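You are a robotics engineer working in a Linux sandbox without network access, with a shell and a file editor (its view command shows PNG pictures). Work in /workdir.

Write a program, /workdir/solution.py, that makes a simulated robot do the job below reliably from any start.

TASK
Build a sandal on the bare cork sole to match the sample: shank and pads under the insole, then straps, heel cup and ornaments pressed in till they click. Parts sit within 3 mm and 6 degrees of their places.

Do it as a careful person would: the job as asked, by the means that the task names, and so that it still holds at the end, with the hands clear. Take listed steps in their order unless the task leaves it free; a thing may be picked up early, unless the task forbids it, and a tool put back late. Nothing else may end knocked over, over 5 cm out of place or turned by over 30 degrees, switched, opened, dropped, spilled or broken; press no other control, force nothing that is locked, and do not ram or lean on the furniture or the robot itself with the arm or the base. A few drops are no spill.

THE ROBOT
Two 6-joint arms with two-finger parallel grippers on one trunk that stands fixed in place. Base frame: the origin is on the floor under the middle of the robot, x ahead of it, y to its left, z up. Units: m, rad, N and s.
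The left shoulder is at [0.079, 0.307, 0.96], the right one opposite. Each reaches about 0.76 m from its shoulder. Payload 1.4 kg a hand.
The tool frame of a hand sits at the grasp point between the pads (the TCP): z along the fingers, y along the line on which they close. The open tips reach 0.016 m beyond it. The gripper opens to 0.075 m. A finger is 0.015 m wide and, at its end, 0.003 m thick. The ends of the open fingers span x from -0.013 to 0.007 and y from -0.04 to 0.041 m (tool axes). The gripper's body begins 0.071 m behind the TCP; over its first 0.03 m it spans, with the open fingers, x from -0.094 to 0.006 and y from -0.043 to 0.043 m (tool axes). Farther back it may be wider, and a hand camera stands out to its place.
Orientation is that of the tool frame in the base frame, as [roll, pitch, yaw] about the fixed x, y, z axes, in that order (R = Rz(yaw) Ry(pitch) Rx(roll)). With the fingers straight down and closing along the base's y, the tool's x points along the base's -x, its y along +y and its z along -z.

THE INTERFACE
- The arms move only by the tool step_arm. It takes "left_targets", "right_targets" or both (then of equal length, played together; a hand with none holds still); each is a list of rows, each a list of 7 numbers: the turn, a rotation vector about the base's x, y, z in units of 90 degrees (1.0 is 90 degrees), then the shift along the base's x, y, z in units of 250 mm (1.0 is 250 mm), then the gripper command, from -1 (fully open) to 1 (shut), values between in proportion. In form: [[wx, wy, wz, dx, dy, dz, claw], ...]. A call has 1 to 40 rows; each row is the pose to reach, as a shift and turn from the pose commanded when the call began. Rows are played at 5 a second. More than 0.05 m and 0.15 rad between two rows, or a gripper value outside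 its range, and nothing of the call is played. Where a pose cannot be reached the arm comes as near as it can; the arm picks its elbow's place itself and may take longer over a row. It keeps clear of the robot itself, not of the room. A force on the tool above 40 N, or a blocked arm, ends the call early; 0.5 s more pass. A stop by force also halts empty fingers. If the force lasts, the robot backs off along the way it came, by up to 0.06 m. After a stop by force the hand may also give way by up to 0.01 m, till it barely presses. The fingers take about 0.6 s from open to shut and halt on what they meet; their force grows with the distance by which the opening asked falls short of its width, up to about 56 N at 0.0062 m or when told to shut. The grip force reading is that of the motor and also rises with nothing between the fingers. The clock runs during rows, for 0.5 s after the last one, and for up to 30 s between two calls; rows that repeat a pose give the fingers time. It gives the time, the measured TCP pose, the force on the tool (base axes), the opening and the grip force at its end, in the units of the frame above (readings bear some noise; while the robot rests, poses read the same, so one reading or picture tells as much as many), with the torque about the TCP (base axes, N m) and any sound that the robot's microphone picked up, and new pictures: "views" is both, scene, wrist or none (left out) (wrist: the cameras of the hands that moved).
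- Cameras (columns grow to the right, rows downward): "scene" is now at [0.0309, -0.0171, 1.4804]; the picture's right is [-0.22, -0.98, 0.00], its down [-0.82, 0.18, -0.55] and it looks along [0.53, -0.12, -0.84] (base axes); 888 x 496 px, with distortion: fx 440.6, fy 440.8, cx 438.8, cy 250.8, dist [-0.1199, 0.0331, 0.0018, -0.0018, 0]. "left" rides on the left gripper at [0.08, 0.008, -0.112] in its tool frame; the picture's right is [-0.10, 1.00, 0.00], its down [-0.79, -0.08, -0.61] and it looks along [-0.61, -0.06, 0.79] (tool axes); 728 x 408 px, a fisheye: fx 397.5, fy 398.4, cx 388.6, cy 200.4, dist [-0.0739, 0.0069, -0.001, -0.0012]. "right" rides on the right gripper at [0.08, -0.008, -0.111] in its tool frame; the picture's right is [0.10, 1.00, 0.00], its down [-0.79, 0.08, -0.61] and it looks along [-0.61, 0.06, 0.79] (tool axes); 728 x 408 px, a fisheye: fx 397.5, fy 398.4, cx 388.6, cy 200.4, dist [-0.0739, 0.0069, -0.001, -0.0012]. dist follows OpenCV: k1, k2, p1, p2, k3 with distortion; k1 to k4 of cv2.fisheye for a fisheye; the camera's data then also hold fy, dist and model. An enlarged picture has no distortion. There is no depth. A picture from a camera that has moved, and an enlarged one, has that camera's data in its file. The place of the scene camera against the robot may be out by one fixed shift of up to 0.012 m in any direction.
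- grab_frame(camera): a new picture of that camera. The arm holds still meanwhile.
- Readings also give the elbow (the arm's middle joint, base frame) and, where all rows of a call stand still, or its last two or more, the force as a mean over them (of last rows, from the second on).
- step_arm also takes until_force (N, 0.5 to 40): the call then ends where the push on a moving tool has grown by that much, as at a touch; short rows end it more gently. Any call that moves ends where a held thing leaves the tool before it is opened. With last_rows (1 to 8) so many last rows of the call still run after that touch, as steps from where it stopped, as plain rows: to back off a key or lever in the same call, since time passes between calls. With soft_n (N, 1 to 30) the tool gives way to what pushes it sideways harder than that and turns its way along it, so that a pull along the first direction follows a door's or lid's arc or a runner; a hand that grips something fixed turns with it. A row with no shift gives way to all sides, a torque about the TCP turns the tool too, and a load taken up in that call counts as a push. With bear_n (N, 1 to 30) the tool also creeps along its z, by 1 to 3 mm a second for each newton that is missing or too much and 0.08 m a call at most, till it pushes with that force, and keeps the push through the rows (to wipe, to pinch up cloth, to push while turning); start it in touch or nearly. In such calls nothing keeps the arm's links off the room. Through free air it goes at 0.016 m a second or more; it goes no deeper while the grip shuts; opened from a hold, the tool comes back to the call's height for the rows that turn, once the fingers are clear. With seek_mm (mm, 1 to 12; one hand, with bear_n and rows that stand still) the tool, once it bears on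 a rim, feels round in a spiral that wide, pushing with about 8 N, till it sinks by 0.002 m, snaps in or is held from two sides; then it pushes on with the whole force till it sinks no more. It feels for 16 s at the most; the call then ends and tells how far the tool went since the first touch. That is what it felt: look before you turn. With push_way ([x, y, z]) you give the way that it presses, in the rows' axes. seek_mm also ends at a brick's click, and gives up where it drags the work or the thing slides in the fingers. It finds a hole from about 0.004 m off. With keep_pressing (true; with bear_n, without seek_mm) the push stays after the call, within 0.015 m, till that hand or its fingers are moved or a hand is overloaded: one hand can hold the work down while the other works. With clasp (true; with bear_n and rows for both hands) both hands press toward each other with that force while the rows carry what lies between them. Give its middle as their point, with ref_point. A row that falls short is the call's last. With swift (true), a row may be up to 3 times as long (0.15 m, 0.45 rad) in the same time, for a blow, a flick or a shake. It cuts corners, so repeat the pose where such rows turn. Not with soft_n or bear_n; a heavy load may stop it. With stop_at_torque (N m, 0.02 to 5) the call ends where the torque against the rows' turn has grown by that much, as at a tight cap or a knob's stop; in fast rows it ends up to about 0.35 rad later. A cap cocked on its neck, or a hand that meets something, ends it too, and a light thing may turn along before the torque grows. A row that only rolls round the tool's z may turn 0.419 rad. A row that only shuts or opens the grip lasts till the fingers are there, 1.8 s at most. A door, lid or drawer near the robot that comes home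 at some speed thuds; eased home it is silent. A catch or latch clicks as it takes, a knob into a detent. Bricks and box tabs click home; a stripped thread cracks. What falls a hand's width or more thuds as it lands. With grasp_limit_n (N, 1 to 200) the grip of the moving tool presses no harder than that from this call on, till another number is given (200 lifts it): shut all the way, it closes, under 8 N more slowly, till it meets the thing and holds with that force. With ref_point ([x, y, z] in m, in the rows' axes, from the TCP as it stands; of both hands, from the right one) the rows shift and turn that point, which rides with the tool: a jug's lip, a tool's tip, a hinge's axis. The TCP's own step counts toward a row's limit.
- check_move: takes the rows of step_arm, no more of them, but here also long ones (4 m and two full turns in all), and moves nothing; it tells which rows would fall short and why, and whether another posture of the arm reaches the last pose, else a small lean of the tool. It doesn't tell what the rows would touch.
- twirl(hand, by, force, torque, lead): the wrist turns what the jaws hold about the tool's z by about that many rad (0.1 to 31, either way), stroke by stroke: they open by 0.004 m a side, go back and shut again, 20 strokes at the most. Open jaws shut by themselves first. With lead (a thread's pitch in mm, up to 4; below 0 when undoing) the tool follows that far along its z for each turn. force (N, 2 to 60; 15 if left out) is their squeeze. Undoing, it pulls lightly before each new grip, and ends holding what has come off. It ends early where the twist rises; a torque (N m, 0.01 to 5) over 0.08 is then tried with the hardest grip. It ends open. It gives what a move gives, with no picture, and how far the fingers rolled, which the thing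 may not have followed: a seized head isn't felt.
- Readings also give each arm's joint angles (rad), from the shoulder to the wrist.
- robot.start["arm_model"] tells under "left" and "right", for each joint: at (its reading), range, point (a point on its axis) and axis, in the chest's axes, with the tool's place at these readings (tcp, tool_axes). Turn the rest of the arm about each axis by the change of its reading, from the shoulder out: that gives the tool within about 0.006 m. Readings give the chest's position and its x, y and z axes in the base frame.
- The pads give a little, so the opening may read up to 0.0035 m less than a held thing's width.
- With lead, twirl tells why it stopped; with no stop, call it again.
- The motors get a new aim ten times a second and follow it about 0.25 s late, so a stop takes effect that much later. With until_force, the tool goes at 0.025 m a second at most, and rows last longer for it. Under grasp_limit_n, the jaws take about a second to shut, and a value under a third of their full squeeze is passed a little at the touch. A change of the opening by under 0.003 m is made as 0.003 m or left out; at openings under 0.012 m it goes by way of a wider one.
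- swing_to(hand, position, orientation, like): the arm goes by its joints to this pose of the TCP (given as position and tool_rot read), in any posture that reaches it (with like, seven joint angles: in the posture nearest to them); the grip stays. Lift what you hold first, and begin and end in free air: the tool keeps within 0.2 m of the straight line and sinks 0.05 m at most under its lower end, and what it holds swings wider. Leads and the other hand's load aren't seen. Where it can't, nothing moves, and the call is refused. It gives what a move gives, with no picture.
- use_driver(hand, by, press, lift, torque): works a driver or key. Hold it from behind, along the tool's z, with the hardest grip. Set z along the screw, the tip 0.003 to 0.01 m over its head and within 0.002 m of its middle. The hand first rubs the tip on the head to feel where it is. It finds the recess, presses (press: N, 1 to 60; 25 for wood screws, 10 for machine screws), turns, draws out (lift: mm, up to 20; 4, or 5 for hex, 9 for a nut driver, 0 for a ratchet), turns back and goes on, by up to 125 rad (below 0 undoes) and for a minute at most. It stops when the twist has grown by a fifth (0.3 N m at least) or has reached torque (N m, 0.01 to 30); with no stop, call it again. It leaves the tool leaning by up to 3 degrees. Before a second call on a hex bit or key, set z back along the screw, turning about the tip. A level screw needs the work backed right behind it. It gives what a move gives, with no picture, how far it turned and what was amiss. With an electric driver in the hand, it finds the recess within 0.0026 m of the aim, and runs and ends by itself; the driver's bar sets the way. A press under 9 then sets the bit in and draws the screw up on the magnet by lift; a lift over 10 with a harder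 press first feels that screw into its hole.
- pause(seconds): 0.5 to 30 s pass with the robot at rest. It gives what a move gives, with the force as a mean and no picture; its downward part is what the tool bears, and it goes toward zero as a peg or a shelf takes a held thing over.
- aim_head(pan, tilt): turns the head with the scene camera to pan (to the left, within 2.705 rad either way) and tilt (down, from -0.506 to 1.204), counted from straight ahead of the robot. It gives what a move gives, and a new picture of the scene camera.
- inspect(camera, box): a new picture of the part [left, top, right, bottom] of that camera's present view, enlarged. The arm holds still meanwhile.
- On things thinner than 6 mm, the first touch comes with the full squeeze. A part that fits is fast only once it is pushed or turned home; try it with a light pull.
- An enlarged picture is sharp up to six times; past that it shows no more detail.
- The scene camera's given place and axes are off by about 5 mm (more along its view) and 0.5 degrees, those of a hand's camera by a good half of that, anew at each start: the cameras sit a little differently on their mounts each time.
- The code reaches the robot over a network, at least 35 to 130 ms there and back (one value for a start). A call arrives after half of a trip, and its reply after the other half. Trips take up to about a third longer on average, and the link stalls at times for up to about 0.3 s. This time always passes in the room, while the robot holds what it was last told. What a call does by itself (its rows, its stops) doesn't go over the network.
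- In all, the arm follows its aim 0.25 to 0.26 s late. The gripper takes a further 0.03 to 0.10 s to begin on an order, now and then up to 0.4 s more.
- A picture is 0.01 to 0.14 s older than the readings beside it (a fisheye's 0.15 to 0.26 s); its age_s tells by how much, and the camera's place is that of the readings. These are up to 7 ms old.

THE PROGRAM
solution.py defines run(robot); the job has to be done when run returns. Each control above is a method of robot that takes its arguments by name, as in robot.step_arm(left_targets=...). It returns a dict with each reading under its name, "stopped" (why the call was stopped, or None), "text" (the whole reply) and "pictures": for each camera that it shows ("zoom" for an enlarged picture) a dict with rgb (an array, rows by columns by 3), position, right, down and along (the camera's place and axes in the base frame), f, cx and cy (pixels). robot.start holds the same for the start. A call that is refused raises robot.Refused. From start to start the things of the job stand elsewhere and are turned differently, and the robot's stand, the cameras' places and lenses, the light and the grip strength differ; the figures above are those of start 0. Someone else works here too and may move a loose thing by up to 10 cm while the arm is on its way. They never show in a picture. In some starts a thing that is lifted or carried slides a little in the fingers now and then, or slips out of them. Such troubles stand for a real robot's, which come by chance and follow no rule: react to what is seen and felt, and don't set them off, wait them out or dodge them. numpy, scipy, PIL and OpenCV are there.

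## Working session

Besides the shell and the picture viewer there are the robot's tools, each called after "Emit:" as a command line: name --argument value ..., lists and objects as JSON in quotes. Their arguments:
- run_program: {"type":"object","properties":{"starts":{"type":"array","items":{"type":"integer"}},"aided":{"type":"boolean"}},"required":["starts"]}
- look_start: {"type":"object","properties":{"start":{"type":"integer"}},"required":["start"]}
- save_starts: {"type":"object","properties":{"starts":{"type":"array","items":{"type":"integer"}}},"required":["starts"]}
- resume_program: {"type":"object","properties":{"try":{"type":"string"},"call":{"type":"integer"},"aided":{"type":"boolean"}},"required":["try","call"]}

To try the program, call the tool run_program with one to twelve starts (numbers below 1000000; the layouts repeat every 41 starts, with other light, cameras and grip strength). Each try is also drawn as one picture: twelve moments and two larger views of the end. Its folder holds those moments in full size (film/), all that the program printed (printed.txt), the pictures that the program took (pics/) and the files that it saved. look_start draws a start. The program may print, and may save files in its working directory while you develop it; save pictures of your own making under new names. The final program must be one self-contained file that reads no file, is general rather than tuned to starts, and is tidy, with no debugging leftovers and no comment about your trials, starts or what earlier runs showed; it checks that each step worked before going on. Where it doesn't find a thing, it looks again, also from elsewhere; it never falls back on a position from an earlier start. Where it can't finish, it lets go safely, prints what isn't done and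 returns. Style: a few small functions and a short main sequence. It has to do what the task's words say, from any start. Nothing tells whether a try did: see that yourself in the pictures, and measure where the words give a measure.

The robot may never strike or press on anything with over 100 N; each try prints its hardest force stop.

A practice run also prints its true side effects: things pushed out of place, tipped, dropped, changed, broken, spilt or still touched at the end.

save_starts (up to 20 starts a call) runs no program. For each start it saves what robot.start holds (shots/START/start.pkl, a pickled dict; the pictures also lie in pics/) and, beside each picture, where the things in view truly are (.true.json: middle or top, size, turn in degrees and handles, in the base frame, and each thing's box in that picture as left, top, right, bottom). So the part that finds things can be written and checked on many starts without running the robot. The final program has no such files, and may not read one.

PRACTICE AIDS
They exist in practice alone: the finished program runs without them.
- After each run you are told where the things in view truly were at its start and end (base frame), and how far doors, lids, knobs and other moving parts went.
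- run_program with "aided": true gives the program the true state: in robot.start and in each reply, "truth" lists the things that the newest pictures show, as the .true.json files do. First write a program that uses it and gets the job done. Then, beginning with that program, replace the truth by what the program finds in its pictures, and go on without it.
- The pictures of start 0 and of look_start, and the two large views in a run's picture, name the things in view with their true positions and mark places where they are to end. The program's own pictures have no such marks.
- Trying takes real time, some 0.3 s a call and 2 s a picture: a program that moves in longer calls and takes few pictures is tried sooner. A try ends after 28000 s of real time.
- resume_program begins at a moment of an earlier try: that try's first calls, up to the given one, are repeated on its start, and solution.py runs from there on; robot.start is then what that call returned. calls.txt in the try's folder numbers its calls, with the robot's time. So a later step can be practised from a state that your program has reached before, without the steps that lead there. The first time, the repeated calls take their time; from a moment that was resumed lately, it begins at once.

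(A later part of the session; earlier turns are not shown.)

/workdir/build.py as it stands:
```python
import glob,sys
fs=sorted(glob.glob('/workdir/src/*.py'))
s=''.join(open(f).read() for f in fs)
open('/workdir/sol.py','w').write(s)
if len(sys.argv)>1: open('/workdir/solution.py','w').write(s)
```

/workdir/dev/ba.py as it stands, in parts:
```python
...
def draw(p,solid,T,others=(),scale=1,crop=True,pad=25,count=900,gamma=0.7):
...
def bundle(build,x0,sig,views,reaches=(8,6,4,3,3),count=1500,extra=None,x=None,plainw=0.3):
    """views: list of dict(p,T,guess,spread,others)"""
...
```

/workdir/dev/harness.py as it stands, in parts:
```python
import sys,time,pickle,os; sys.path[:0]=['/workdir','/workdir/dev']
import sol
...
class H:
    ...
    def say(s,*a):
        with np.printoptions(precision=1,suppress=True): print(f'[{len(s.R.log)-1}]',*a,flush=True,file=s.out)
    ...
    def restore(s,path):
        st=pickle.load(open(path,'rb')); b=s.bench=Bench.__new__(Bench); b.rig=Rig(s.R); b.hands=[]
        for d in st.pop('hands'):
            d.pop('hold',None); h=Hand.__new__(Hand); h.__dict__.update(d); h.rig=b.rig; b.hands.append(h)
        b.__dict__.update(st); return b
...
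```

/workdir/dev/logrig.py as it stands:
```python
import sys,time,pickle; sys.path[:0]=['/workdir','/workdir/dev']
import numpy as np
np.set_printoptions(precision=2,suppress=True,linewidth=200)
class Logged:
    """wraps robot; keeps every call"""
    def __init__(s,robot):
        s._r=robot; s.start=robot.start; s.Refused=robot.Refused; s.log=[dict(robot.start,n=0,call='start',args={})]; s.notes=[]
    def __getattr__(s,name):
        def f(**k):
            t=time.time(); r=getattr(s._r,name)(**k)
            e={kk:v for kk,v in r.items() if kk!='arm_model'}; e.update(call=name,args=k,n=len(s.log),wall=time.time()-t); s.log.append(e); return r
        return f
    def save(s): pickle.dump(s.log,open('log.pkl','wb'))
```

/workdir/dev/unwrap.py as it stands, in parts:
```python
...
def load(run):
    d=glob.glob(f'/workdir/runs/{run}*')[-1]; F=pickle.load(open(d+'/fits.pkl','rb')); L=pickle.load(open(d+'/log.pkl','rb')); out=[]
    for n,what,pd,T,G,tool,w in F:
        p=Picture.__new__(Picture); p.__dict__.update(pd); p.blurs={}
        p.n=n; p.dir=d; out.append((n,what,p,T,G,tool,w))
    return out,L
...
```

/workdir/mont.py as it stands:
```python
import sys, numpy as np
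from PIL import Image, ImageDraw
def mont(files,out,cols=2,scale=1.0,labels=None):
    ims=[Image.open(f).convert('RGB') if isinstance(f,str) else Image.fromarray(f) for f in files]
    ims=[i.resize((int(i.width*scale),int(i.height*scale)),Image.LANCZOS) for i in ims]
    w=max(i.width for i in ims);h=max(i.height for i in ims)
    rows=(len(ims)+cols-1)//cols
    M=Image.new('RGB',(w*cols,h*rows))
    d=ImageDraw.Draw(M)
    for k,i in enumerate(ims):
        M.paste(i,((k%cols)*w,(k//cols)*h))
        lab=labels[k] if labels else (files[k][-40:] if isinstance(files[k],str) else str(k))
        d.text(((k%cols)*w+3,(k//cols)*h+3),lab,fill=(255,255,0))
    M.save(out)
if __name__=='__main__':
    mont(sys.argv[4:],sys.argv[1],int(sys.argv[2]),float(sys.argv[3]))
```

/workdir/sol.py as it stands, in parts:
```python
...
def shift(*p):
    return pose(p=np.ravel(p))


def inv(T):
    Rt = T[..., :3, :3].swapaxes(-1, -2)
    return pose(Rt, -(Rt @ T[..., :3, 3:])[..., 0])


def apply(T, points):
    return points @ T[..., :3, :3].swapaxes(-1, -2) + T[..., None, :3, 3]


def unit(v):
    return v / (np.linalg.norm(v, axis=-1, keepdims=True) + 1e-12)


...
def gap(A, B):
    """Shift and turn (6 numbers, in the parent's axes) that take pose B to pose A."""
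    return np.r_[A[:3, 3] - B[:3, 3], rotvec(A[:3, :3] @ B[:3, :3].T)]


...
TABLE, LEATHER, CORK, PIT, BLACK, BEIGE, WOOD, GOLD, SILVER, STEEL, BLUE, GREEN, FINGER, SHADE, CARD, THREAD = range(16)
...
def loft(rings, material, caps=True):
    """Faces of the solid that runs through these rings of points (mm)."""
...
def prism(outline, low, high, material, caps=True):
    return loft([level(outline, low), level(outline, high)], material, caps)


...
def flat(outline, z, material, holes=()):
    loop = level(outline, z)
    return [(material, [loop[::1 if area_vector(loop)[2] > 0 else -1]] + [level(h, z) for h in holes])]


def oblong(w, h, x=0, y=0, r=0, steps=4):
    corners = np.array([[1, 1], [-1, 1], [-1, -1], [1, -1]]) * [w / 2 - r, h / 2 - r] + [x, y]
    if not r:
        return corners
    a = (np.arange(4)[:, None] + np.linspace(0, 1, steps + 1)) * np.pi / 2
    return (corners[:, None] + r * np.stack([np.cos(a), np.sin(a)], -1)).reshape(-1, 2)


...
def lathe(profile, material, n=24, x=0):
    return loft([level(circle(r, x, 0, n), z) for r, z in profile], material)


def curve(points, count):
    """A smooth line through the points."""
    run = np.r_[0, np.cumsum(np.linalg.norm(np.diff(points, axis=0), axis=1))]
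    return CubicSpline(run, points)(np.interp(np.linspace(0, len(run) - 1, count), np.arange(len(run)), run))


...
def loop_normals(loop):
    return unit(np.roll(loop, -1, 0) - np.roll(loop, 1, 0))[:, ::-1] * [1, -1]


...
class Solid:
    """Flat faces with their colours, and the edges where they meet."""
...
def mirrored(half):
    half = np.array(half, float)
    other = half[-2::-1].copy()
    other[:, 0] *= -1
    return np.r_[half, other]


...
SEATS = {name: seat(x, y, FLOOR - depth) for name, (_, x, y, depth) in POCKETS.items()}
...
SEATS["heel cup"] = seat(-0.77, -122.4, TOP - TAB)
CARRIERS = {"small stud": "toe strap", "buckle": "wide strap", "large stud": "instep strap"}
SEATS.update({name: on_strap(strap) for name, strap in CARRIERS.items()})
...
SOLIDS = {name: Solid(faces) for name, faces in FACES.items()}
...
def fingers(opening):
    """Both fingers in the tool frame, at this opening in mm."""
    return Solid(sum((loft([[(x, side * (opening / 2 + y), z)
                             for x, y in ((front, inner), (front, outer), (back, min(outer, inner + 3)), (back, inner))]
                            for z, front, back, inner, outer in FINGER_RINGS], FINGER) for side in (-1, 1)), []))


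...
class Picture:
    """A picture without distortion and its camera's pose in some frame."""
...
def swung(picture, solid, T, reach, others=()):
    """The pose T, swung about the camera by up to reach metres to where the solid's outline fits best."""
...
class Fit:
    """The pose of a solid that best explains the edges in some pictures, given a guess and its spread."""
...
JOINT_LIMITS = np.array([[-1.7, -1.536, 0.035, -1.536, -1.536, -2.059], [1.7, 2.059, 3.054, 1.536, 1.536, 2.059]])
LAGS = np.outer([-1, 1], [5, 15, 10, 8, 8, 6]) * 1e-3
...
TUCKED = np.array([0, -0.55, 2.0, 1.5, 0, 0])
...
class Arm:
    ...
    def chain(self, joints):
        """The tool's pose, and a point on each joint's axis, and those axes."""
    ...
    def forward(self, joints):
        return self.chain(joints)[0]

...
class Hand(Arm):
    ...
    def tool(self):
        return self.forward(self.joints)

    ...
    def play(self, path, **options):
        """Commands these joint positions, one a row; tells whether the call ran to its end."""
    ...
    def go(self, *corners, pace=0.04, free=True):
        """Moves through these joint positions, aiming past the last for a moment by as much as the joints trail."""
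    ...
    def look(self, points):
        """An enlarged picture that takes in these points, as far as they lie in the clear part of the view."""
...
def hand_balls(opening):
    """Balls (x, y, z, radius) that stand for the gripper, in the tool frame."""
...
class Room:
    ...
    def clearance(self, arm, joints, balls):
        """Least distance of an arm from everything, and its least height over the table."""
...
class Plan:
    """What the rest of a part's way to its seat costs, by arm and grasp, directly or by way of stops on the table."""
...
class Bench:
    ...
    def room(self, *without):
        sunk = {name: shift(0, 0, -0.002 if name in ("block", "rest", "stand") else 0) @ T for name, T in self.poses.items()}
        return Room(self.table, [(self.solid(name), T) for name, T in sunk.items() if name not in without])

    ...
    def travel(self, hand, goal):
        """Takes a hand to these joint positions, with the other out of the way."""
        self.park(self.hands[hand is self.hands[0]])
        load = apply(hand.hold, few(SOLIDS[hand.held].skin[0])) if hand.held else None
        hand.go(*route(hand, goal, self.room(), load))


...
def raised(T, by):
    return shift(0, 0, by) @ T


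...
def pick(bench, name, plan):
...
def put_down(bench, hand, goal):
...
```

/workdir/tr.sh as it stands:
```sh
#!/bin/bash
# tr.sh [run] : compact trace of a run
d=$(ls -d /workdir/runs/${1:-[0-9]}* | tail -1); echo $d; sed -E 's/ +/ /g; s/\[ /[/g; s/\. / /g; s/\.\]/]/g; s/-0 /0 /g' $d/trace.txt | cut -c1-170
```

View /workdir/v/m.png

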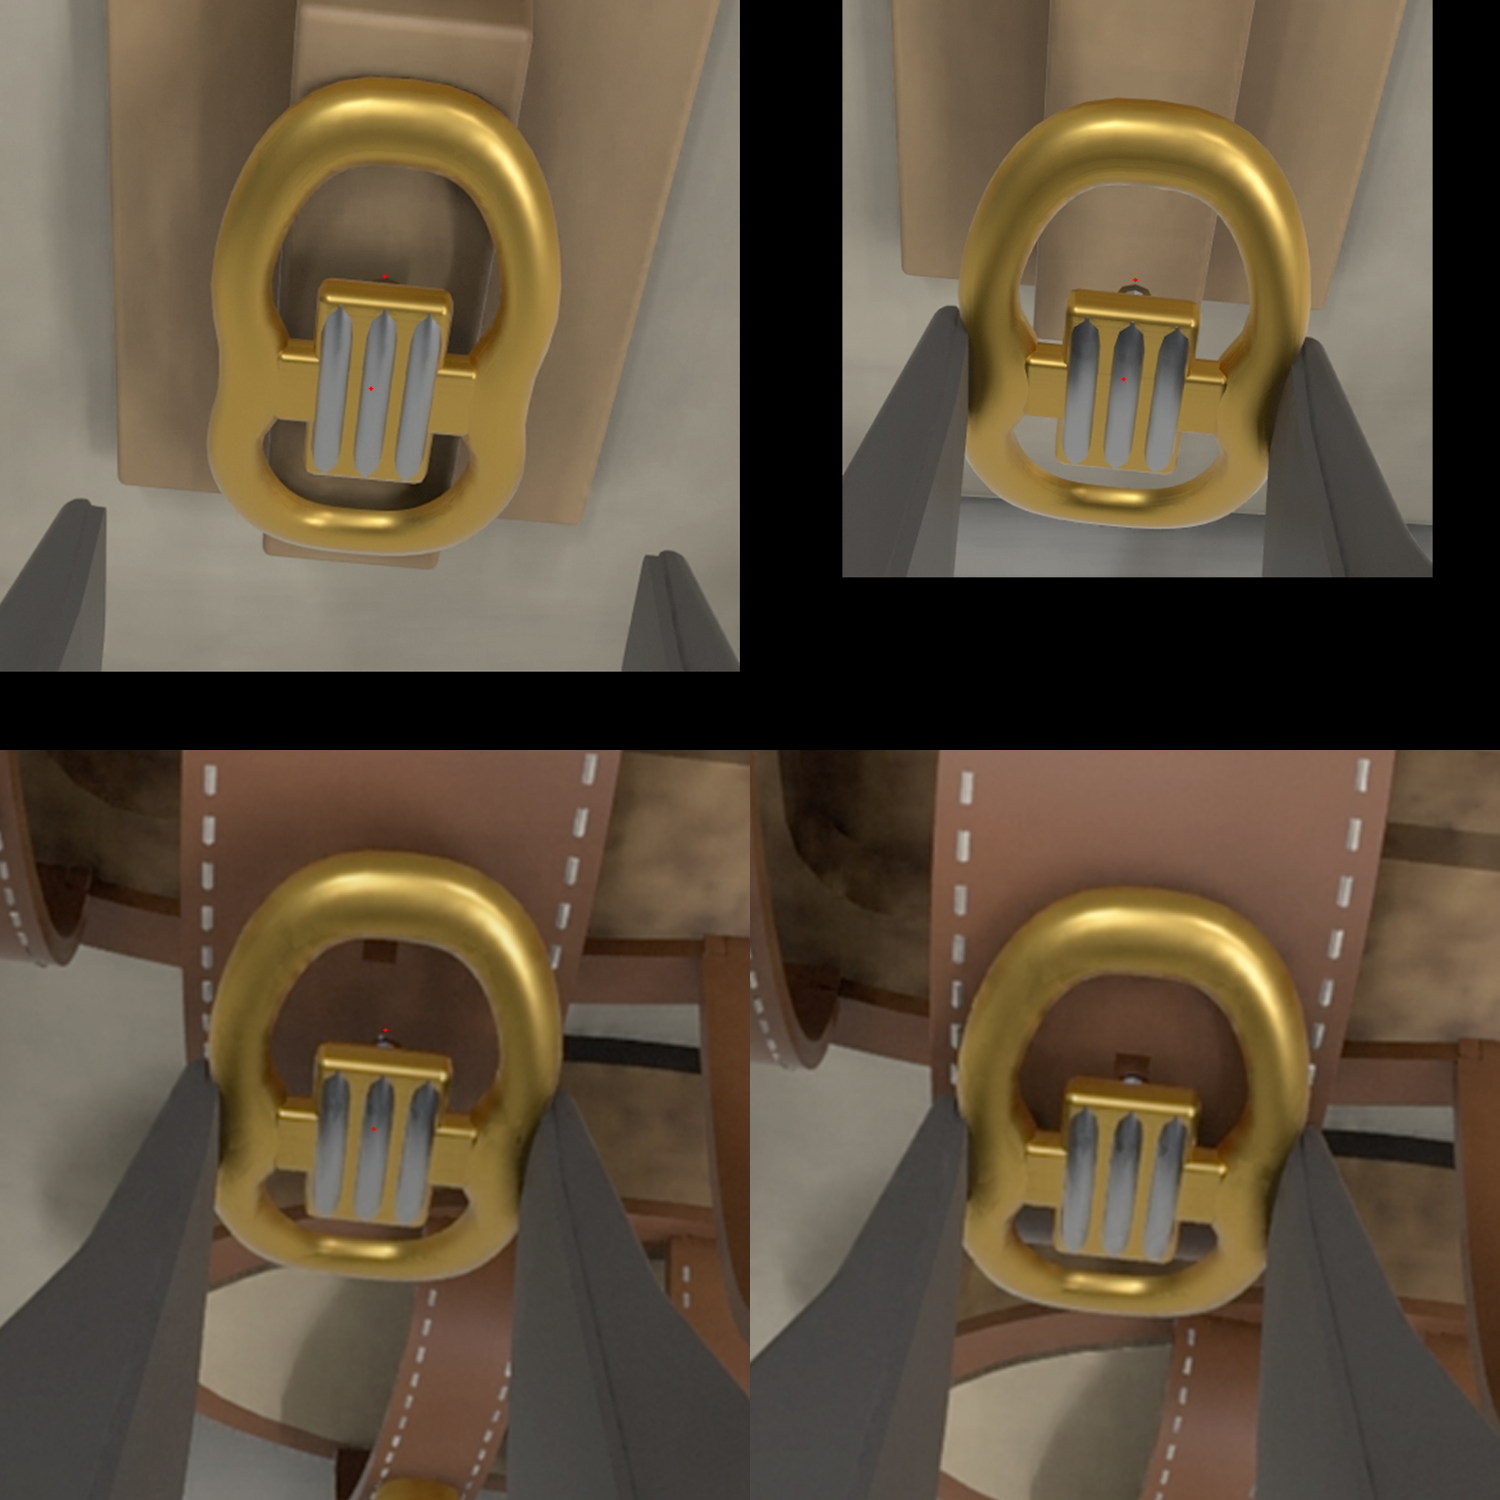

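```bash
cd /workdir && ls shots/1 shots/1/pics; python3 -c "
import json,glob
for f in glob.glob('shots/1/pics/*scene*.true.json'):
    d=json.load(open(f))
    for t in (d if isinstance(d,list) else d.get('things',d)): print(t)
" | cut -c1-260; ./tr.sh 041 | sed -n '222,262p' | grep -vE "^\[[0-9]+\] (sole [rl]|hold)" | cut -c1-150
```

```text
shots/1:
pics
start.pkl

shots/1/pics:
000_left.json
000_left.png
000_left.true.json
000_right.json
000_right.png
000_right.true.json
000_scene.json
000_scene.png
000_scene.true.json
{'name': 'cork sole', 'centre': [0.469, -0.041, 0.757], 'size': [0.098, 0.254, 0.034], 'yaw': -180.0, 'tilt': 0, 'foot_top_z': [0.74, 0.774], 'box': [380, 204, 512, 255]}
{'name': 'shoe shank', 'centre': [0.551, 0.269, 0.755], 'size': [0.014, 0.09, 0.006], 'yaw': 153.0, 'tilt': 0, 'foot_top_z': [0.752, 0.758], 'box': [275, 192, 314, 214]}
{'name': 'heel pad', 'centre': [0.648, 0.252, 0.744], 'size': [0.036, 0.036, 0.009], 'yaw': 70.0, 'tilt': 0, 'foot_top_z': [0.74, 0.749], 'box': [301, 162, 318, 177]}
{'name': 'forefoot pad', 'centre': [0.463, 0.159, 0.744], 'size': [0.052, 0.03, 0.009], 'yaw': -9.0, 'tilt': 0, 'foot_top_z': [0.74, 0.749], 'box': [336, 227, 355, 252]}
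{'name': 'leather insole', 'centre': [0.344, 0.203, 0.756], 'size': [0.079, 0.235, 0.004], 'yaw': 174.0, 'tilt': 0, 'foot_top_z': [0.754, 0.758], 'box': [254, 274, 378, 317]}
{'name': 'heel cup', 'centre': [0.467, -0.251, 0.763], 'size': [0.068, 0.047, 0.057], 'yaw': 175.0, 'tilt': 90, 'foot_top_z': [0.74, 0.787], 'box': [535, 205, 571, 240]}
{'name': 'toe strap', 'centre': [0.341, -0.083, 0.749], 'size': [0.083, 0.018, 0.036], 'yaw': 13.0, 'tilt': 90, 'foot_top_z': [0.74, 0.758], 'box': [456, 270, 484, 315]}
{'name': 'wide strap', 'centre': [0.309, -0.253, 0.757], 'size': [0.087, 0.034, 0.053], 'yaw': -78.0, 'tilt': 90, 'foot_top_z': [0.74, 0.774], 'box': [538, 280, 590, 320]}
{'name': 'instep strap', 'centre': [0.621, -0.466, 0.753], 'size': [0.073, 0.026, 0.076], 'yaw': -133.0, 'tilt': 90, 'foot_top_z': [0.74, 0.766], 'box': [613, 147, 655, 185]}
{'name': 'small dome stud', 'centre': [0.367, -0.228, 0.747], 'size': [0.014, 0.014, 0.014], 'yaw': -10.0, 'tilt': 0, 'foot_top_z': [0.74, 0.754], 'box': [543, 272, 551, 279]}
{'name': 'sandal buckle', 'centre': [0.601, -0.367, 0.762], 'size': [0.056, 0.029, 0.009], 'yaw': 178.0, 'tilt': 0, 'foot_top_z': [0.758, 0.767], 'box': [585, 163, 600, 184]}
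{'name': 'large dome stud', 'centre': [0.514, -0.439, 0.747], 'size': [0.022, 0.022, 0.014], 'yaw': -109.0, 'tilt': 0, 'foot_top_z': [0.74, 0.754], 'box': [627, 204, 639, 213]}
{'name': 'insole rest', 'centre': [0.344, 0.204, 0.747], 'size': [0.22, 0.03, 0.014], 'yaw': -96.0, 'tilt': 0, 'foot_top_z': [0.74, 0.754]}
{'name': 'vacuum flask', 'centre': [0.4, -0.82, 1.086], 'size': [0.076, 0.076, 0.253], 'yaw': 0.0, 'tilt': 0, 'foot_top_z': [0.96, 1.213]}
{'name': 'ornament stand', 'centre': [0.564, -0.366, 0.749], 'size': [0.05, 0.15, 0.018], 'yaw': -92.0, 'tilt': 0, 'foot_top_z': [0.74, 0.758], 'box': [576, 162, 613, 221]}
{'name': 'shank block', 'centre': [0.551, 0.269, 0.746], 'size': [0.03, 0.05, 0.012], 'yaw': -117.0, 'tilt': 0, 'foot_top_z': [0.74, 0.752], 'box': [283, 193, 309, 218]}
[277] carrier r q 0.71 n 271 [-0.3 0.1 0.8 0.1 0.2 0.1]
[280] carrier r q 0.67 n 270 [-0.4 0 0.9 0 0.3 0 ]
[280] touch [-5 -0.9 0 -0.3 1.3 0.1] stretch [1.6 -0.1 -2.6] TRUE [-11.1 -0.9 -0.8] yaw -1.0 tilt 1
[282] carrier r q 0.73 n 273 [-0.1 0.1 0.5 0 0.1 0.1]
[282] aim [0.3 0 -5.9 0.2 0 0.3] miss 2.1 tilt 0.5 TRUE [0.9 0.1 6.2] yaw -1.0 tilt 1
[284] carrier r q 0.72 n 281 [-0.1 0 0.5 0 0 0 ]
[284] aim [-1.8 -1.1 -6.3 0.1 0.5 -0.1] miss 0.2 tilt 0.5 TRUE [3.9 1.1 6.2] yaw -1.0 tilt 1
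[285] landed [0.3 0.2 -0.6 -0.5 0.2 0.1]
[287] carrier r q 0.70 n 273 [-0.3 0.1 0.7 0 0.2 0 ]
[287] down [-0.3 0.1 -1.1 -0.4 0.4 0.1] TRUE [0.9 0.1 -0.8] yaw -1.0 tilt 1
[290] carrier r q 0.73 n 285 [-0.1 0 0.4 0 0.1 0 ]
[290] aim [-2.5 -1.3 -8.1 0 0.7 0 ] miss 0.5 tilt 0.6 TRUE [3.9 1.1 8.2] yaw -1.0 tilt 1
[292] carrier r q 0.75 n 287 [-0.2 0 0.6 0 0.2 0 ]
[292] aim [-2.3 -1.8 -6.7 -0.1 0.6 -0.3] miss 1.0 tilt 0.5 TRUE [3.9 2.1 7.2] yaw -1.0 tilt 1
[294] carrier r q 0.70 n 287 [-0.1 0 0.5 0 0.1 0 ]
[294] aim [-2.6 -1 -6.6 0.1 0.6 0.2] miss 0.9 tilt 0.6 TRUE [3.9 1.1 7.2] yaw -1.0 tilt 1
[296] carrier r q 0.72 n 284 [-0.2 0 0.5 0.1 0.1 0 ]
[296] aim [-1.9 -0.9 -6.6 0.2 0.5 -0.1] miss 0.3 tilt 0.7 TRUE [3.9 1.1 7.2] yaw -1.0 tilt 1
[297] landed [0.4 -0.7 -0.8 -0.6 0.2 0 ]
[299] carrier r q 0.73 n 273 [-0.3 0.1 0.8 0.1 0.2 0.1]
[299] down [0.2 -0.1 -0.9 -0.6 0.3 0 ] TRUE [1.9 0.1 -0.8] yaw -1.0 tilt 1
[302] carrier r q 0.71 n 273 [-0.2 0.1 0.6 0 0.2 0.1]
[302] aim [-0.6 -0.1 -4.1 0.3 -0.2 -0.1] miss 0.7 tilt 0.7 TRUE [1.9 0.1 4.2] yaw -1.0 tilt 1
```

```bash
cd /workdir && python3 build.py && cat > dev/side.py <<'E'
from harness import *
def balls(h,j,op):
    B=hand_balls(op); T,P,A=h.chain(j)
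    return np.concatenate([apply(T,B[:,:3]),P[...,2:,:]],-2), np.r_[B[:,3],[.05]*4]
def apart(l,jl,r,jr,op):
    a,ra=balls(l,jl,75); b,rb=balls(r,jr,op)
    return (np.linalg.norm(a[...,:,None,:]-b[...,None,:,:],axis=-1)-ra[:,None]-rb).min((-1,-2))
def side_views(h,b,name,dirs):
    r=next(x for x in b.hands if x.held); l=b.hands[r is b.hands[0]]; rng=np.random.default_rng(1); room=b.room()
    J=rng.uniform(*(JOINT_LIMITS*.85),(400000,6)); J[:,2]=np.abs(J[:,2])+.1
    T=r.forward(J)@r.hold; ok=(np.abs(T[:,:3,3]-[.42,0.0,.99])<[.07,.08,.07]).all(1)&(r.forward(J)[:,2,2]<.2); JR=J[ok]; TR=T[ok]
    f,hh=room.clearance(r,JR,hand_balls(30)); JR,TR=JR[(f>.04)&(hh>.1)],TR[(f>.04)&(hh>.1)]
    C=l.forward(J)@l.mount; ok=(np.abs(C[:,:3,3]-[.42,0.1,1.0])<[.25,.25,.2]).all(1); JL=J[ok]; C=C[ok]
    f,hh=room.clearance(l,JL,hand_balls(75)); JL,C=JL[(f>.04)&(hh>.08)],C[(f>.04)&(hh>.08)]
    out=[]
    for d in dirs:
        d=unit(np.array(d,float)); best=None
        for jr,T in zip(JR[:400],TR):
            v=C[:,:3,3]-T[:3,3]; dist=np.linalg.norm(v,axis=1); u=v/dist[:,None]
            s=u@T[:3,:3]@d; c=-(u*(C[:,:3,:3]@unit(np.array([0,-.2,1])))).sum(1)
            for k in np.flatnonzero((s>.985)&(c>.96)&(dist>.15)&(dist<.25)):
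                if (best is None or dist[k]<best[0]):
                    path=np.linspace(TUCKED+[1.1*l.outward,0,0,0,0,0],JL[k],25)
                    if apart(l,path,r,jr,30).min()>.03 and np.min(room.clearance(l,path,hand_balls(75)))>.02: best=(dist[k],jr,JL[k])
        h.say('dir',d,best and best[0])
        if best is None: continue
        b.travel(r,best[1]); l.go(best[2]); l.play([l.aim+l.offsets]*3)
        T=r.tool@r.hold; p=l.look(apply(T,SOLIDS[name].points)); h.say('view',(inv(T)@p.T)[:3,3]*1e3)
        out.append((p.rgb,p.f,p.centre,p.T,T,r.tool,r.width)); cv2.imwrite(f'side_{name[:3]}{len(out)}.png',p.rgb[...,::-1])
        pickle.dump(out,open(f'side_{name[:3]}.pkl','wb'))
        l.go(TUCKED+[1.1*l.outward,0,0,0,0,0])
E
cat > solution.py <<'E'
import sys; sys.path[:0]=['/workdir','/workdir/dev']
from side import *
def run(robot):
    h=H(robot)
    try:
        b=h.restore('/workdir/runs/016_start1/state48.pkl')
        for x in b.hands: x.held=x.seen=x.range=None; x.lags=LAGS
        for name,dirs in (('buckle',[(0,1,-.25),(0,-1,-.1),(1,1,-.2),(-1,1,-.2),(1,0,-.3),(-1,0,-.3),(.3,.3,-1),(-.7,.3,-1),(-1,-.7,.3)]),('small stud',[(0,1,0),(0,-1,-.3),(1,1,-.4)]),('large stud',[(0,1,0),(0,-1,-.3),(1,1,-.4)])):
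            plan=Plan(b.hands,name,b.poses['sole']@SEATS[name],b.room(name)); T=b.poses[name]
            hand=pick(b,name,plan); T=raised(hand.tool@hand.hold,-.025)
            side_views(h,b,name,dirs)
            put_down(b,hand,T)
    finally: h.R.save()
E
```

```text
(no output)
```

Emit:
resume_program --try "016_start1" --call 48 --aided true

```text
start 1: the program ran to its end; ended at 516 s after 156 calls; force stops 0; side effects: none; picture: runs/042_start1/film.png
truly, at the start (base frame, m): cork sole middle [0.469, -0.041, 0.757], turned -180.0 degrees; shoe shank middle [0.551, 0.269, 0.755], turned 153.0 degrees; heel pad middle [0.648, 0.252, 0.744], turned 70.0 degrees; forefoot pad middle [0.463, 0.159, 0.744], turned -9.0 degrees; leather insole middle [0.344, 0.203, 0.756], turned 174.0 degrees; heel cup middle [0.467, -0.251, 0.763], turned 175.0 degrees; toe strap middle [0.341, -0.083, 0.749], turned 13.0 degrees; wide strap middle [0.309, -0.253, 0.757], turned -78.0 degrees; instep strap middle [0.621, -0.466, 0.753], turned -133.0 degrees; small dome stud middle [0.367, -0.228, 0.747], turned -10.0 degrees; sandal buckle middle [0.601, -0.367, 0.762], turned 178.0 degrees; large dome stud middle [0.514, -0.439, 0.747], turned -109.0 degrees; insole rest middle [0.344, 0.204, 0.747], turned -96.0 degrees; vacuum flask middle [0.4, -0.82, 1.086], turned 0.0 degrees; ornament stand middle [0.564, -0.366, 0.749], turned -92.0 degrees; shank block middle [0.551, 0.269, 0.746], turned -117.0 degrees
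truly, at the end (base frame, m): cork sole middle [0.469, -0.041, 0.757], turned -180.0 degrees; shoe shank middle [0.551, 0.269, 0.755], turned 153.0 degrees; heel pad middle [0.648, 0.252, 0.744], turned 70.0 degrees; forefoot pad middle [0.463, 0.159, 0.744], turned -9.0 degrees; leather insole middle [0.344, 0.203, 0.756], turned 174.0 degrees; heel cup middle [0.467, -0.251, 0.763], turned 175.0 degrees; toe strap middle [0.341, -0.083, 0.749], turned 13.0 degrees; wide strap middle [0.309, -0.253, 0.757], turned -78.0 degrees; instep strap middle [0.621, -0.466, 0.753], turned -133.0 degrees; small dome stud middle [0.365, -0.228, 0.746], turned -14.0 degrees; sandal buckle middle [0.6, -0.364, 0.762], turned 179.0 degrees; large dome stud middle [0.515, -0.442, 0.747], turned -113.0 degrees; ornament stand middle [0.564, -0.366, 0.749], turned -92.0 degrees; sample sign middle [0.64, -0.255, 0.765], turned -90.0 degrees
```

```bash
cd /workdir && ./tr.sh | grep -E "view|dir" | cut -c1-100; python3 mont.py v/m.png 4 0.5 runs/042_start1/side_*.png
```

```text
/workdir/runs/042_start1
[11] dir [0 1 -0.2] 0.15349845805902684
[17] view [3.8 145.4 -52.9]
[19] dir [0 -1 -0.1] 0.15161944671214328
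[25] view [-11.3 -149.4 -3.7]
[27] dir [0.7 0.7 -0.1] 0.155521522205613
[33] view [102.7 116.7 -14 ]
[35] dir [-0.7 0.7 -0.1] 0.15145982873472758
[40] view [-105.9 107.1 -19.7]
[41] dir [1 0 -0.3] 0.16038873142562152
[46] view [151 -2.9 -56.6]
[47] dir [-1 0 -0.3] 0.15357127791818753
[53] view [-141.4 13.2 -59.7]
[55] dir [0.3 0.3 -0.9] 0.15059704772246404
[60] view [29.6 44.5 -137.4]
[62] dir [-0.6 0.2 -0.8] 0.15147266153122868
[67] view [-74.4 35.6 -122.6]
[69] dir [-0.8 -0.6 0.2] 0.18429950976086004
[74] view [-138.4 -112.1 46.7]
[90] dir [0 1 0] 0.15743931836537547
[96] view [13.9 155.2 10.9]
[98] dir [0 -1 -0.3] 0.15286786617179215
[103] view [-16.6 -154.6 -21.7]
[104] dir [0.7 0.7 -0.3] 0.15199932008992928
[109] view [106 108.1 -16.8]
[126] dir [0 1 0] 0.15705139465213344
[132] view [17 156 7.1]
[134] dir [0 -1 -0.3] 0.15058269645332326
[140] view [16.6 -139.4 -61.6]
[142] dir [0.7 0.7 -0.3] 0.15256189191308525
[148] view [107.7 92 -49.7]
```

View /workdir/v/m.png

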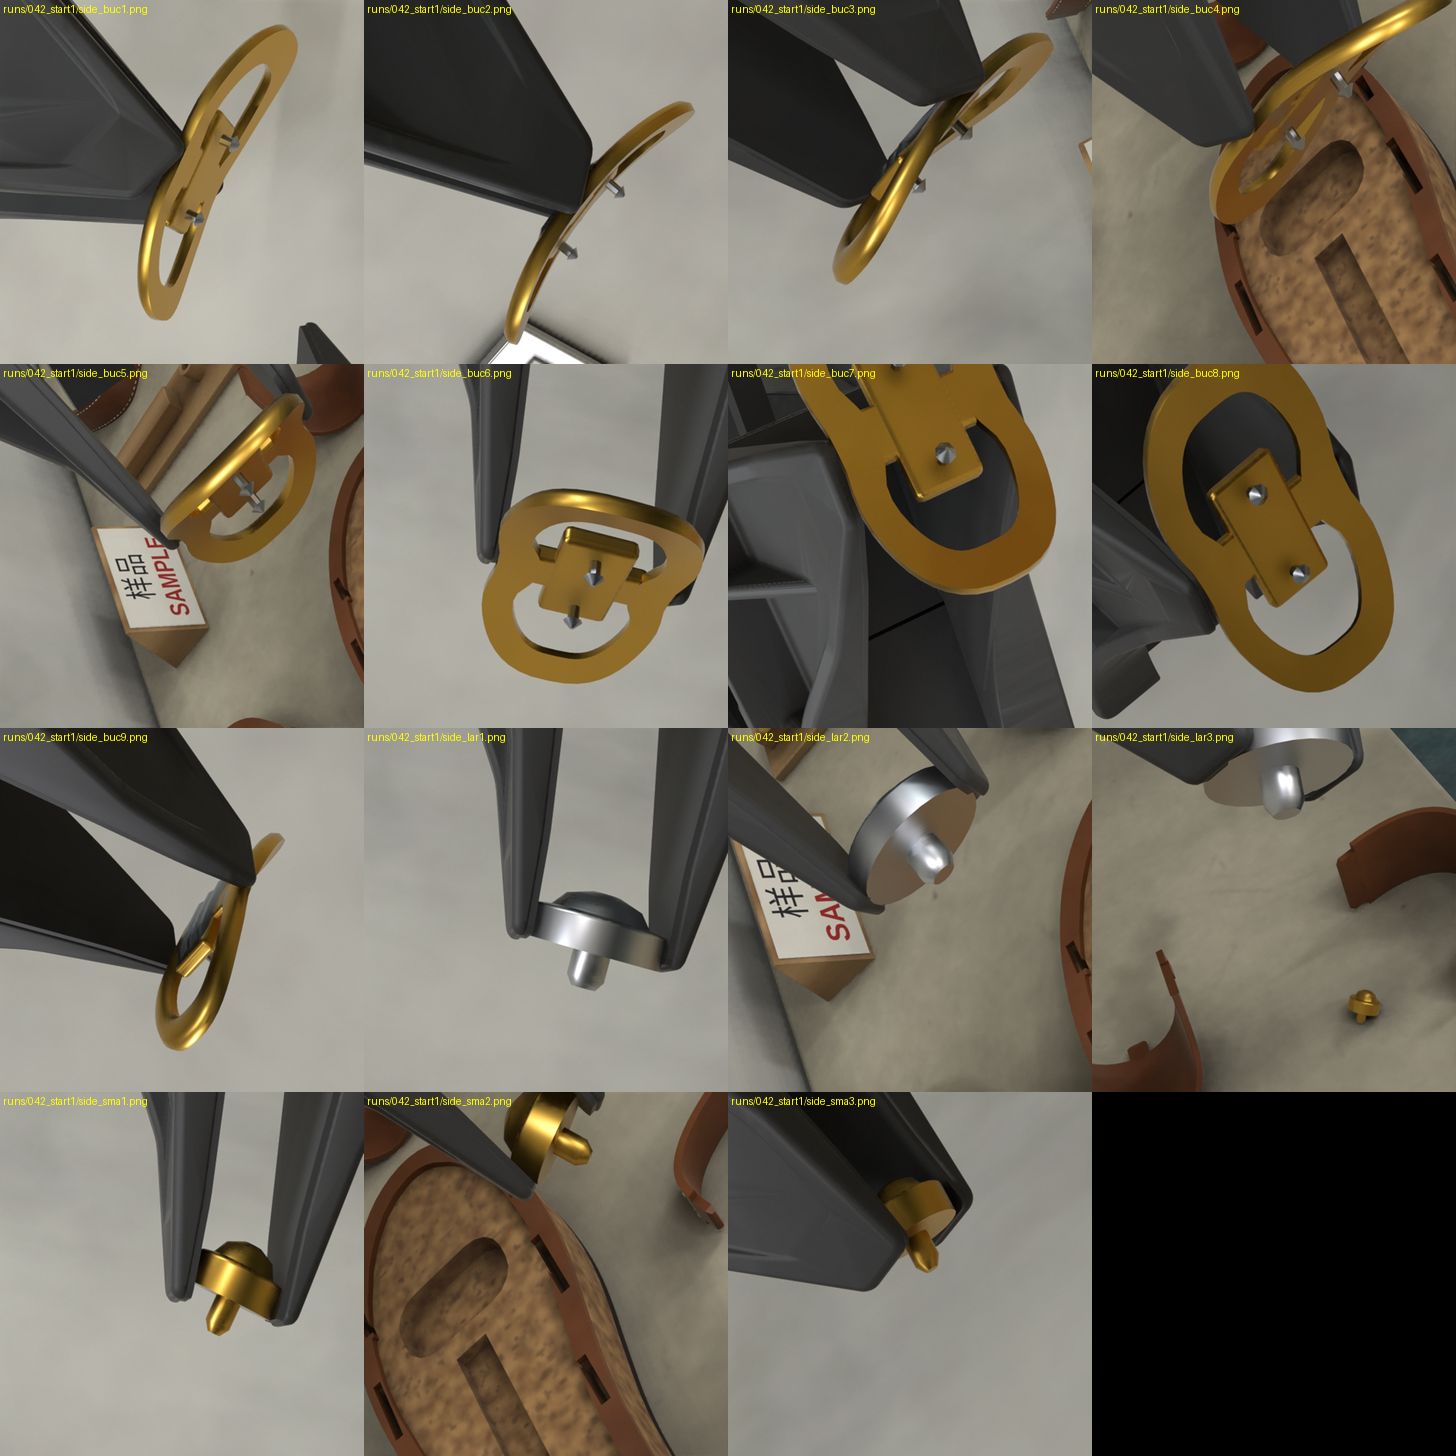

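```bash
cd /workdir && cat dev/ba.py; python3 mont.py v/m.png 2 1 runs/042_start1/side_buc2.png runs/042_start1/side_buc8.png runs/042_start1/side_lar1.png runs/042_start1/side_sma1.png
```

```text
import sys,pickle,json; sys.path[:0]=['/workdir','/workdir/dev']
from sol import *
from mont import mont
np.set_printoptions(precision=3,suppress=True,linewidth=200)
def load(run): return pickle.load(open(f'/workdir/runs/{run}/log.pkl','rb'))
def toolT(e,h): return pose(Rotation.from_euler('xyz',e[h+'_tool_rot']).as_matrix(),e[h+'_position'])
def raw_ends(faces): return np.concatenate([np.stack([l,np.roll(l,-1,0)],1) for _,ls in faces for l in ls])*MM
def draw(p,solid,T,others=(),scale=1,crop=True,pad=25,count=900,gamma=0.7):
    o=Outline(p,solid,T,others,count); im=(255*(p.rgb/255.)**gamma).astype(np.uint8); px=o.pixels
    off,pw=o.measure(p,3) if len(px) else ([],[])
    if crop and len(px):
        lo=np.maximum(px.min(0)-pad,0).astype(int); hi=np.minimum(px.max(0)+pad,p.size).astype(int); im=im[lo[1]:hi[1],lo[0]:hi[0]]; px=px-lo
    if scale>20: scale=scale/max(im.shape)
    im=cv2.resize(im,None,fx=scale,fy=scale,interpolation=cv2.INTER_CUBIC)
    for x,a,b in zip((px+0.5)*scale-0.5,off,pw):
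        cv2.circle(im,tuple((x*16).astype(int)),12,(0,255,0) if abs(a)<1 and b>0.3 else (255,0,255),-1,cv2.LINE_AA,4)
    return im
def coarse(p,solid,T,reach=60,others=()):
    o=Outline(p,solid,T,others,200,margin=-40); d,s=slide(p,o,reach)
    c=apply(T,solid.middle[None])[0]; z=apply(inv(p.T),c[None])[0,2]
    # turn about the camera
    v=c-p.T[:3,3]; v2=v+p.T[:3,:2]@d*z/p.f; R=Rotation.align_vectors([v2],[v])[0].as_matrix()
    return pose(R,p.T[:3,3]-R@p.T[:3,3])@T,s
def bundle(build,x0,sig,views,reaches=(8,6,4,3,3),count=1500,extra=None,x=None,plainw=0.3):
    """views: list of dict(p,T,guess,spread,others)"""
    x0=np.array(x0,float); x=x0.copy() if x is None else np.array(x,float); sig=np.array(sig,float); n=len(x)
    for reach in reaches:
        faces=build(x); S=Solid(faces); E0=raw_ends(faces)[S.first]
        dE=np.stack([(raw_ends(build(x+np.eye(n)[i]*1e-4))[S.first]-E0)/1e-4 for i in range(n)],-1)
        rows=[]
        for v in views:
            o=Outline(v['p'],S,v['T'],v.get('others',()),count); J=slopes(v['p'],o,v['T']); off,pw=o.measure(v['p'],reach)
            dP=dE[o.edge,0]*(1-o.part[:,None,None])+dE[o.edge,1]*o.part[:,None,None]
            Jx=np.einsum('nk,nkp->np',J[:,:3]@v['T'][:3,:3],dP)
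            rows.append((J,Jx,off,np.clip(pw/0.6,0,1)**2*np.where(o.plain,plainw,1)*min(1,o.spacing/8)))
        m=len(views); d=np.zeros(n+6*m)
        for scale in reach*np.geomspace(0.6,0.2,6):
            H=np.zeros((n+6*m,)*2); g=np.zeros(n+6*m); H[:n,:n]=np.diag(1/sig**2); g[:n]=(x0-x)/sig**2
            if extra is not None:
                r0=extra(x); A=np.stack([(extra(x+np.eye(n)[i]*1e-4)-r0)/1e-4 for i in range(n)],-1); H[:n,:n]+=A.T@A; g[:n]-=A.T@r0
            res=[]
            for k,(J,Jx,off,tr) in enumerate(rows):
                idx=np.r_[np.arange(n),n+6*k+np.arange(6)]; A=np.c_[Jx,J]; r=off-A@d[idx]; w=tr/(1+(r/scale)**2)**2/(0.7*scale)**2
                H[np.ix_(idx,idx)]+=A.T@(w[:,None]*A); g[idx]+=A.T@(w*off); P=1/np.square(views[k]['spread'])
                H[idx[n:],idx[n:]]+=P; g[idx[n:]]+=P*gap(views[k]['guess'],views[k]['T']); res.append((np.average(np.abs(r)<1,weights=tr+1e-9),np.sqrt(np.average(r**2,weights=w+1e-12))))
            d=np.linalg.solve(H,g)
        x+=d[:n]
        for k,v in enumerate(views): v['T']=nudged(v['T'],d[n+6*k:n+6*k+6])
        print('reach',reach,'inl/rms',np.mean(res,0),'dx',np.abs(d[:n]).max().round(3),flush=True)
    print(np.array(res)[:,0].round(2))
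    return x,np.sqrt(np.diag(np.linalg.inv(H))[:n])
```

View /workdir/v/m.png

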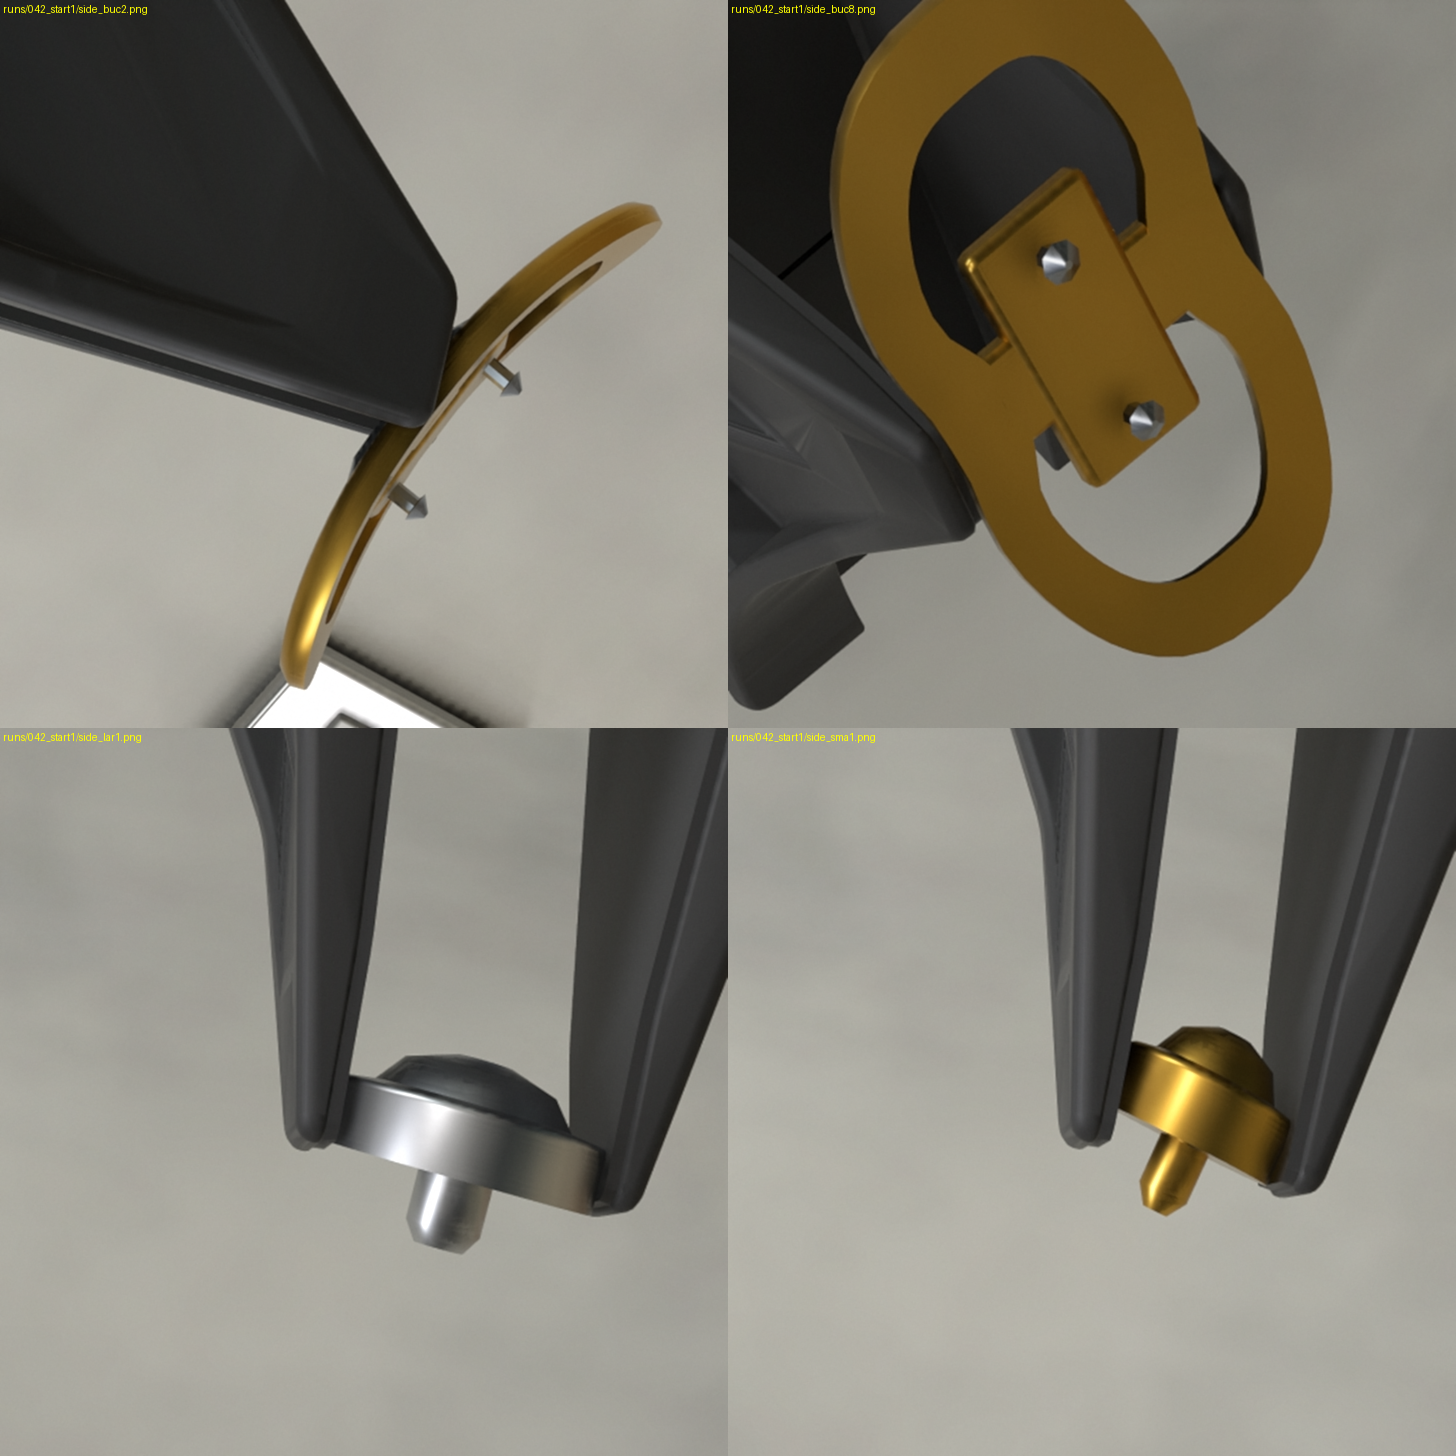

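```bash
cd /workdir/dev && cat > m_orn2.py <<'E'
from ba import *
import unwrap
F,L=unwrap.load('042')
def top_views(name):
    return [dict(p=unwrap.rgb(p,L),T=T,guess=T,spread=[.003]*3+[.03]*3,others=[(fingers(round(w,1)),tool)]) for n,what,p,T,G,tool,w in F if what.endswith(name)]
def sides(name,S,skip=()):
    out=[]
    for i,(rgb,f,c,C,T,tool,w) in enumerate(pickle.load(open(f'/workdir/runs/042_start1/side_{name[:3]}.pkl','rb'))):
        if i+1 in skip: continue
        p=Picture(dict(rgb=rgb,f=f,cx=c[0]+.5,cy=c[1]+.5),C); best=None
        for sc in (.93,1,1.07):
            T1=shift((T[:3,3]-C[:3,3])*(sc-1))@T
            T1=swung(p,S,T1,.022); o=[(fingers(round(w,1)),T1@inv(T)@tool)]
            f=Fit([(p,o)],S,T1,[.01]*3+[.08]*3,(40,30,20,12,8,5,4))
            if best is None or f.quality>best.quality: best=f
        print(i+1,round(best.quality,2),gap(best.T,T)*[1e3,1e3,1e3,57,57,57])
        out.append(dict(p=p,T=best.T,guess=best.T,spread=[.01]*3+[.05]*3,others=[(fingers(round(w,1)),best.T@inv(T)@tool)]))
    return out
Q=np.array([(25.5, 0), (24.7, 5.2), (20.8, 9.1), (14.2, 11.5), (8.0, 11.7), (0, 10.7)])
def buckle(x):
    rw,rh,z0,k,pl,pw,pz0,pz1,bw,bz,px,tip,ribl,ribw,ribp,ribz,k4,side=x[:18]
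    h=Q+np.c_[x[18:24],x[24:30]]; h[0,1]=0; h[-1,0]=0; buckle.h=h; half=mirrored(h)
    line=curve(np.r_[half,-half[1:]],41)[:-1]
    sec=np.array([(.93,0),(1,side),(.87,.62),(.5,.9),(0,1),(-.5,.9),(-.87,.62),(-1,side),(-.93,0)])
    plan=line[:,None]+rw*sec[:,:1]*loop_normals(line)[:,None]
    rings=np.dstack([plan,z0+rh*sec[:,1]-k*(plan[...,0]/25)**2-k4*(plan[...,0]/25)**4])
    f=loft(np.r_[rings,rings[:1]],GOLD,False)+prism(oblong(pl,pw),pz0,pz1,GOLD)+prism(oblong(bw,18),pz0+.1,bz,GOLD)
    for y in(-1,0,1): f+=flat(oblong(ribl,ribw,0,y*ribp,ribw/2.2,2),ribz,STEEL)
    return f+sum((lathe([(.1,tip),(1.35,tip+1.3),(.85,tip+1.35),(.85,pz0-.01)],STEEL,8,s*px) for s in(-1,1)),[])
def stud(x,mat):
    R,z0,z1,r2,top,rp,rt,ch=x; a=np.radians([0,25,50,72])
    return lathe([(rt,0),(rp,ch),(rp,z0-.001)],mat,12)+lathe([(R,z0),(R,z1)]+[(r2*np.cos(t),z1+.001+(top-z1)*np.sin(t)/np.sin(a[-1])) for t in a],mat,24)
if __name__=='__main__':
    x0=np.array([2.7,3.2,5,4,22,11.5,5,7.6,8.7,7.3,7,1.4,19,2.4,3.6,8.4,0,.25]+[0]*12)
    V=sides('buckle',Solid(buckle(x0)),(4,))+top_views('buckle')
    for v in V[-5:]: v['T']=Fit([(v['p'],v['others'])],Solid(buckle(x0)),v['T'],[.003]*3+[.03]*3,(20,12,8,5)).T
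    x,sd=bundle(buckle,x0,[.5,.5,.01,1,1,1,1,1,1,1,.02,1,1,.5,.5,1,.5,.1]+[1]*12,V,(16,12,12,8,8,6,4,4,3,3))
    print(x[:18],sd[:18],buckle.h.round(2).tolist()); S=Solid(buckle(x)); print(S.low,S.high)
    pickle.dump((x,[v['T'] for v in V]),open('buckle2.pkl','wb'))
    mont([draw(v['p'],S,v['T'],v['others'],scale=370,count=500) for v in V[:12]],'/workdir/v/m.png',4,1)
E
time python3 m_orn2.py
```

```text
1 0.66 [ 6.438  0.738 -7.238 -4.592 -0.406 -1.207]
2 0.71 [3.809 8.682 2.04  2.072 2.547 1.371]
3 0.68 [ 5.793 -5.056 -7.619 -3.996  1.476 -2.265]
5 0.26 [-4.012  7.185 -1.588 -0.369  3.223  0.394]
6 0.53 [-0.939  5.93  -6.443 -2.437  1.469  4.539]
7 0.51 [ 1.964 -4.653 -3.827 -6.596  2.871  3.621]
8 0.51 [ 1.197 -0.751  0.01   1.718  3.281  5.344]
9 0.47 [ 4.347  6.688  3.426 -0.321  1.999  6.033]
reach 16 inl/rms [0.419 1.37 ] dx 0.86
reach 12 inl/rms [0.443 1.125] dx 0.285
reach 12 inl/rms [0.459 1.103] dx 0.217
reach 8 inl/rms [0.533 0.764] dx 0.207
reach 8 inl/rms [0.535 0.762] dx 0.184
reach 6 inl/rms [0.572 0.603] dx 0.244
reach 4 inl/rms [0.64  0.431] dx 0.176
reach 4 inl/rms [0.644 0.427] dx 0.18
reach 3 inl/rms [0.706 0.332] dx 0.187
reach 3 inl/rms [0.713 0.328] dx 0.089
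[0.78 0.68 0.72 0.65 0.66 0.7  0.63 0.74 0.79 0.78 0.72 0.71]
[ 2.51   2.851  5.     4.172 21.775 10.885  4.714  7.001  7.101  7.308  7.     0.681 19.897  2.438  3.747  7.356 -0.03  -0.008] [0.008 0.032 0.01  0.029 0.061 0.032 0.03  0.031 0.029 0.032 0.017 0.033 0.062 0.009 0.011 0.032 0.02  0.01 ] [[25.38, 0.0], [24.44, 5.47], [21.54, 8.53], [15.14, 11.21], [9.66, 11.96], [0.0, 11.01]]
[-0.028 -0.014 -0.   ] [0.028 0.014 0.008]
real	0m20.965s
user	0m21.397s
sys	0m1.145s
```

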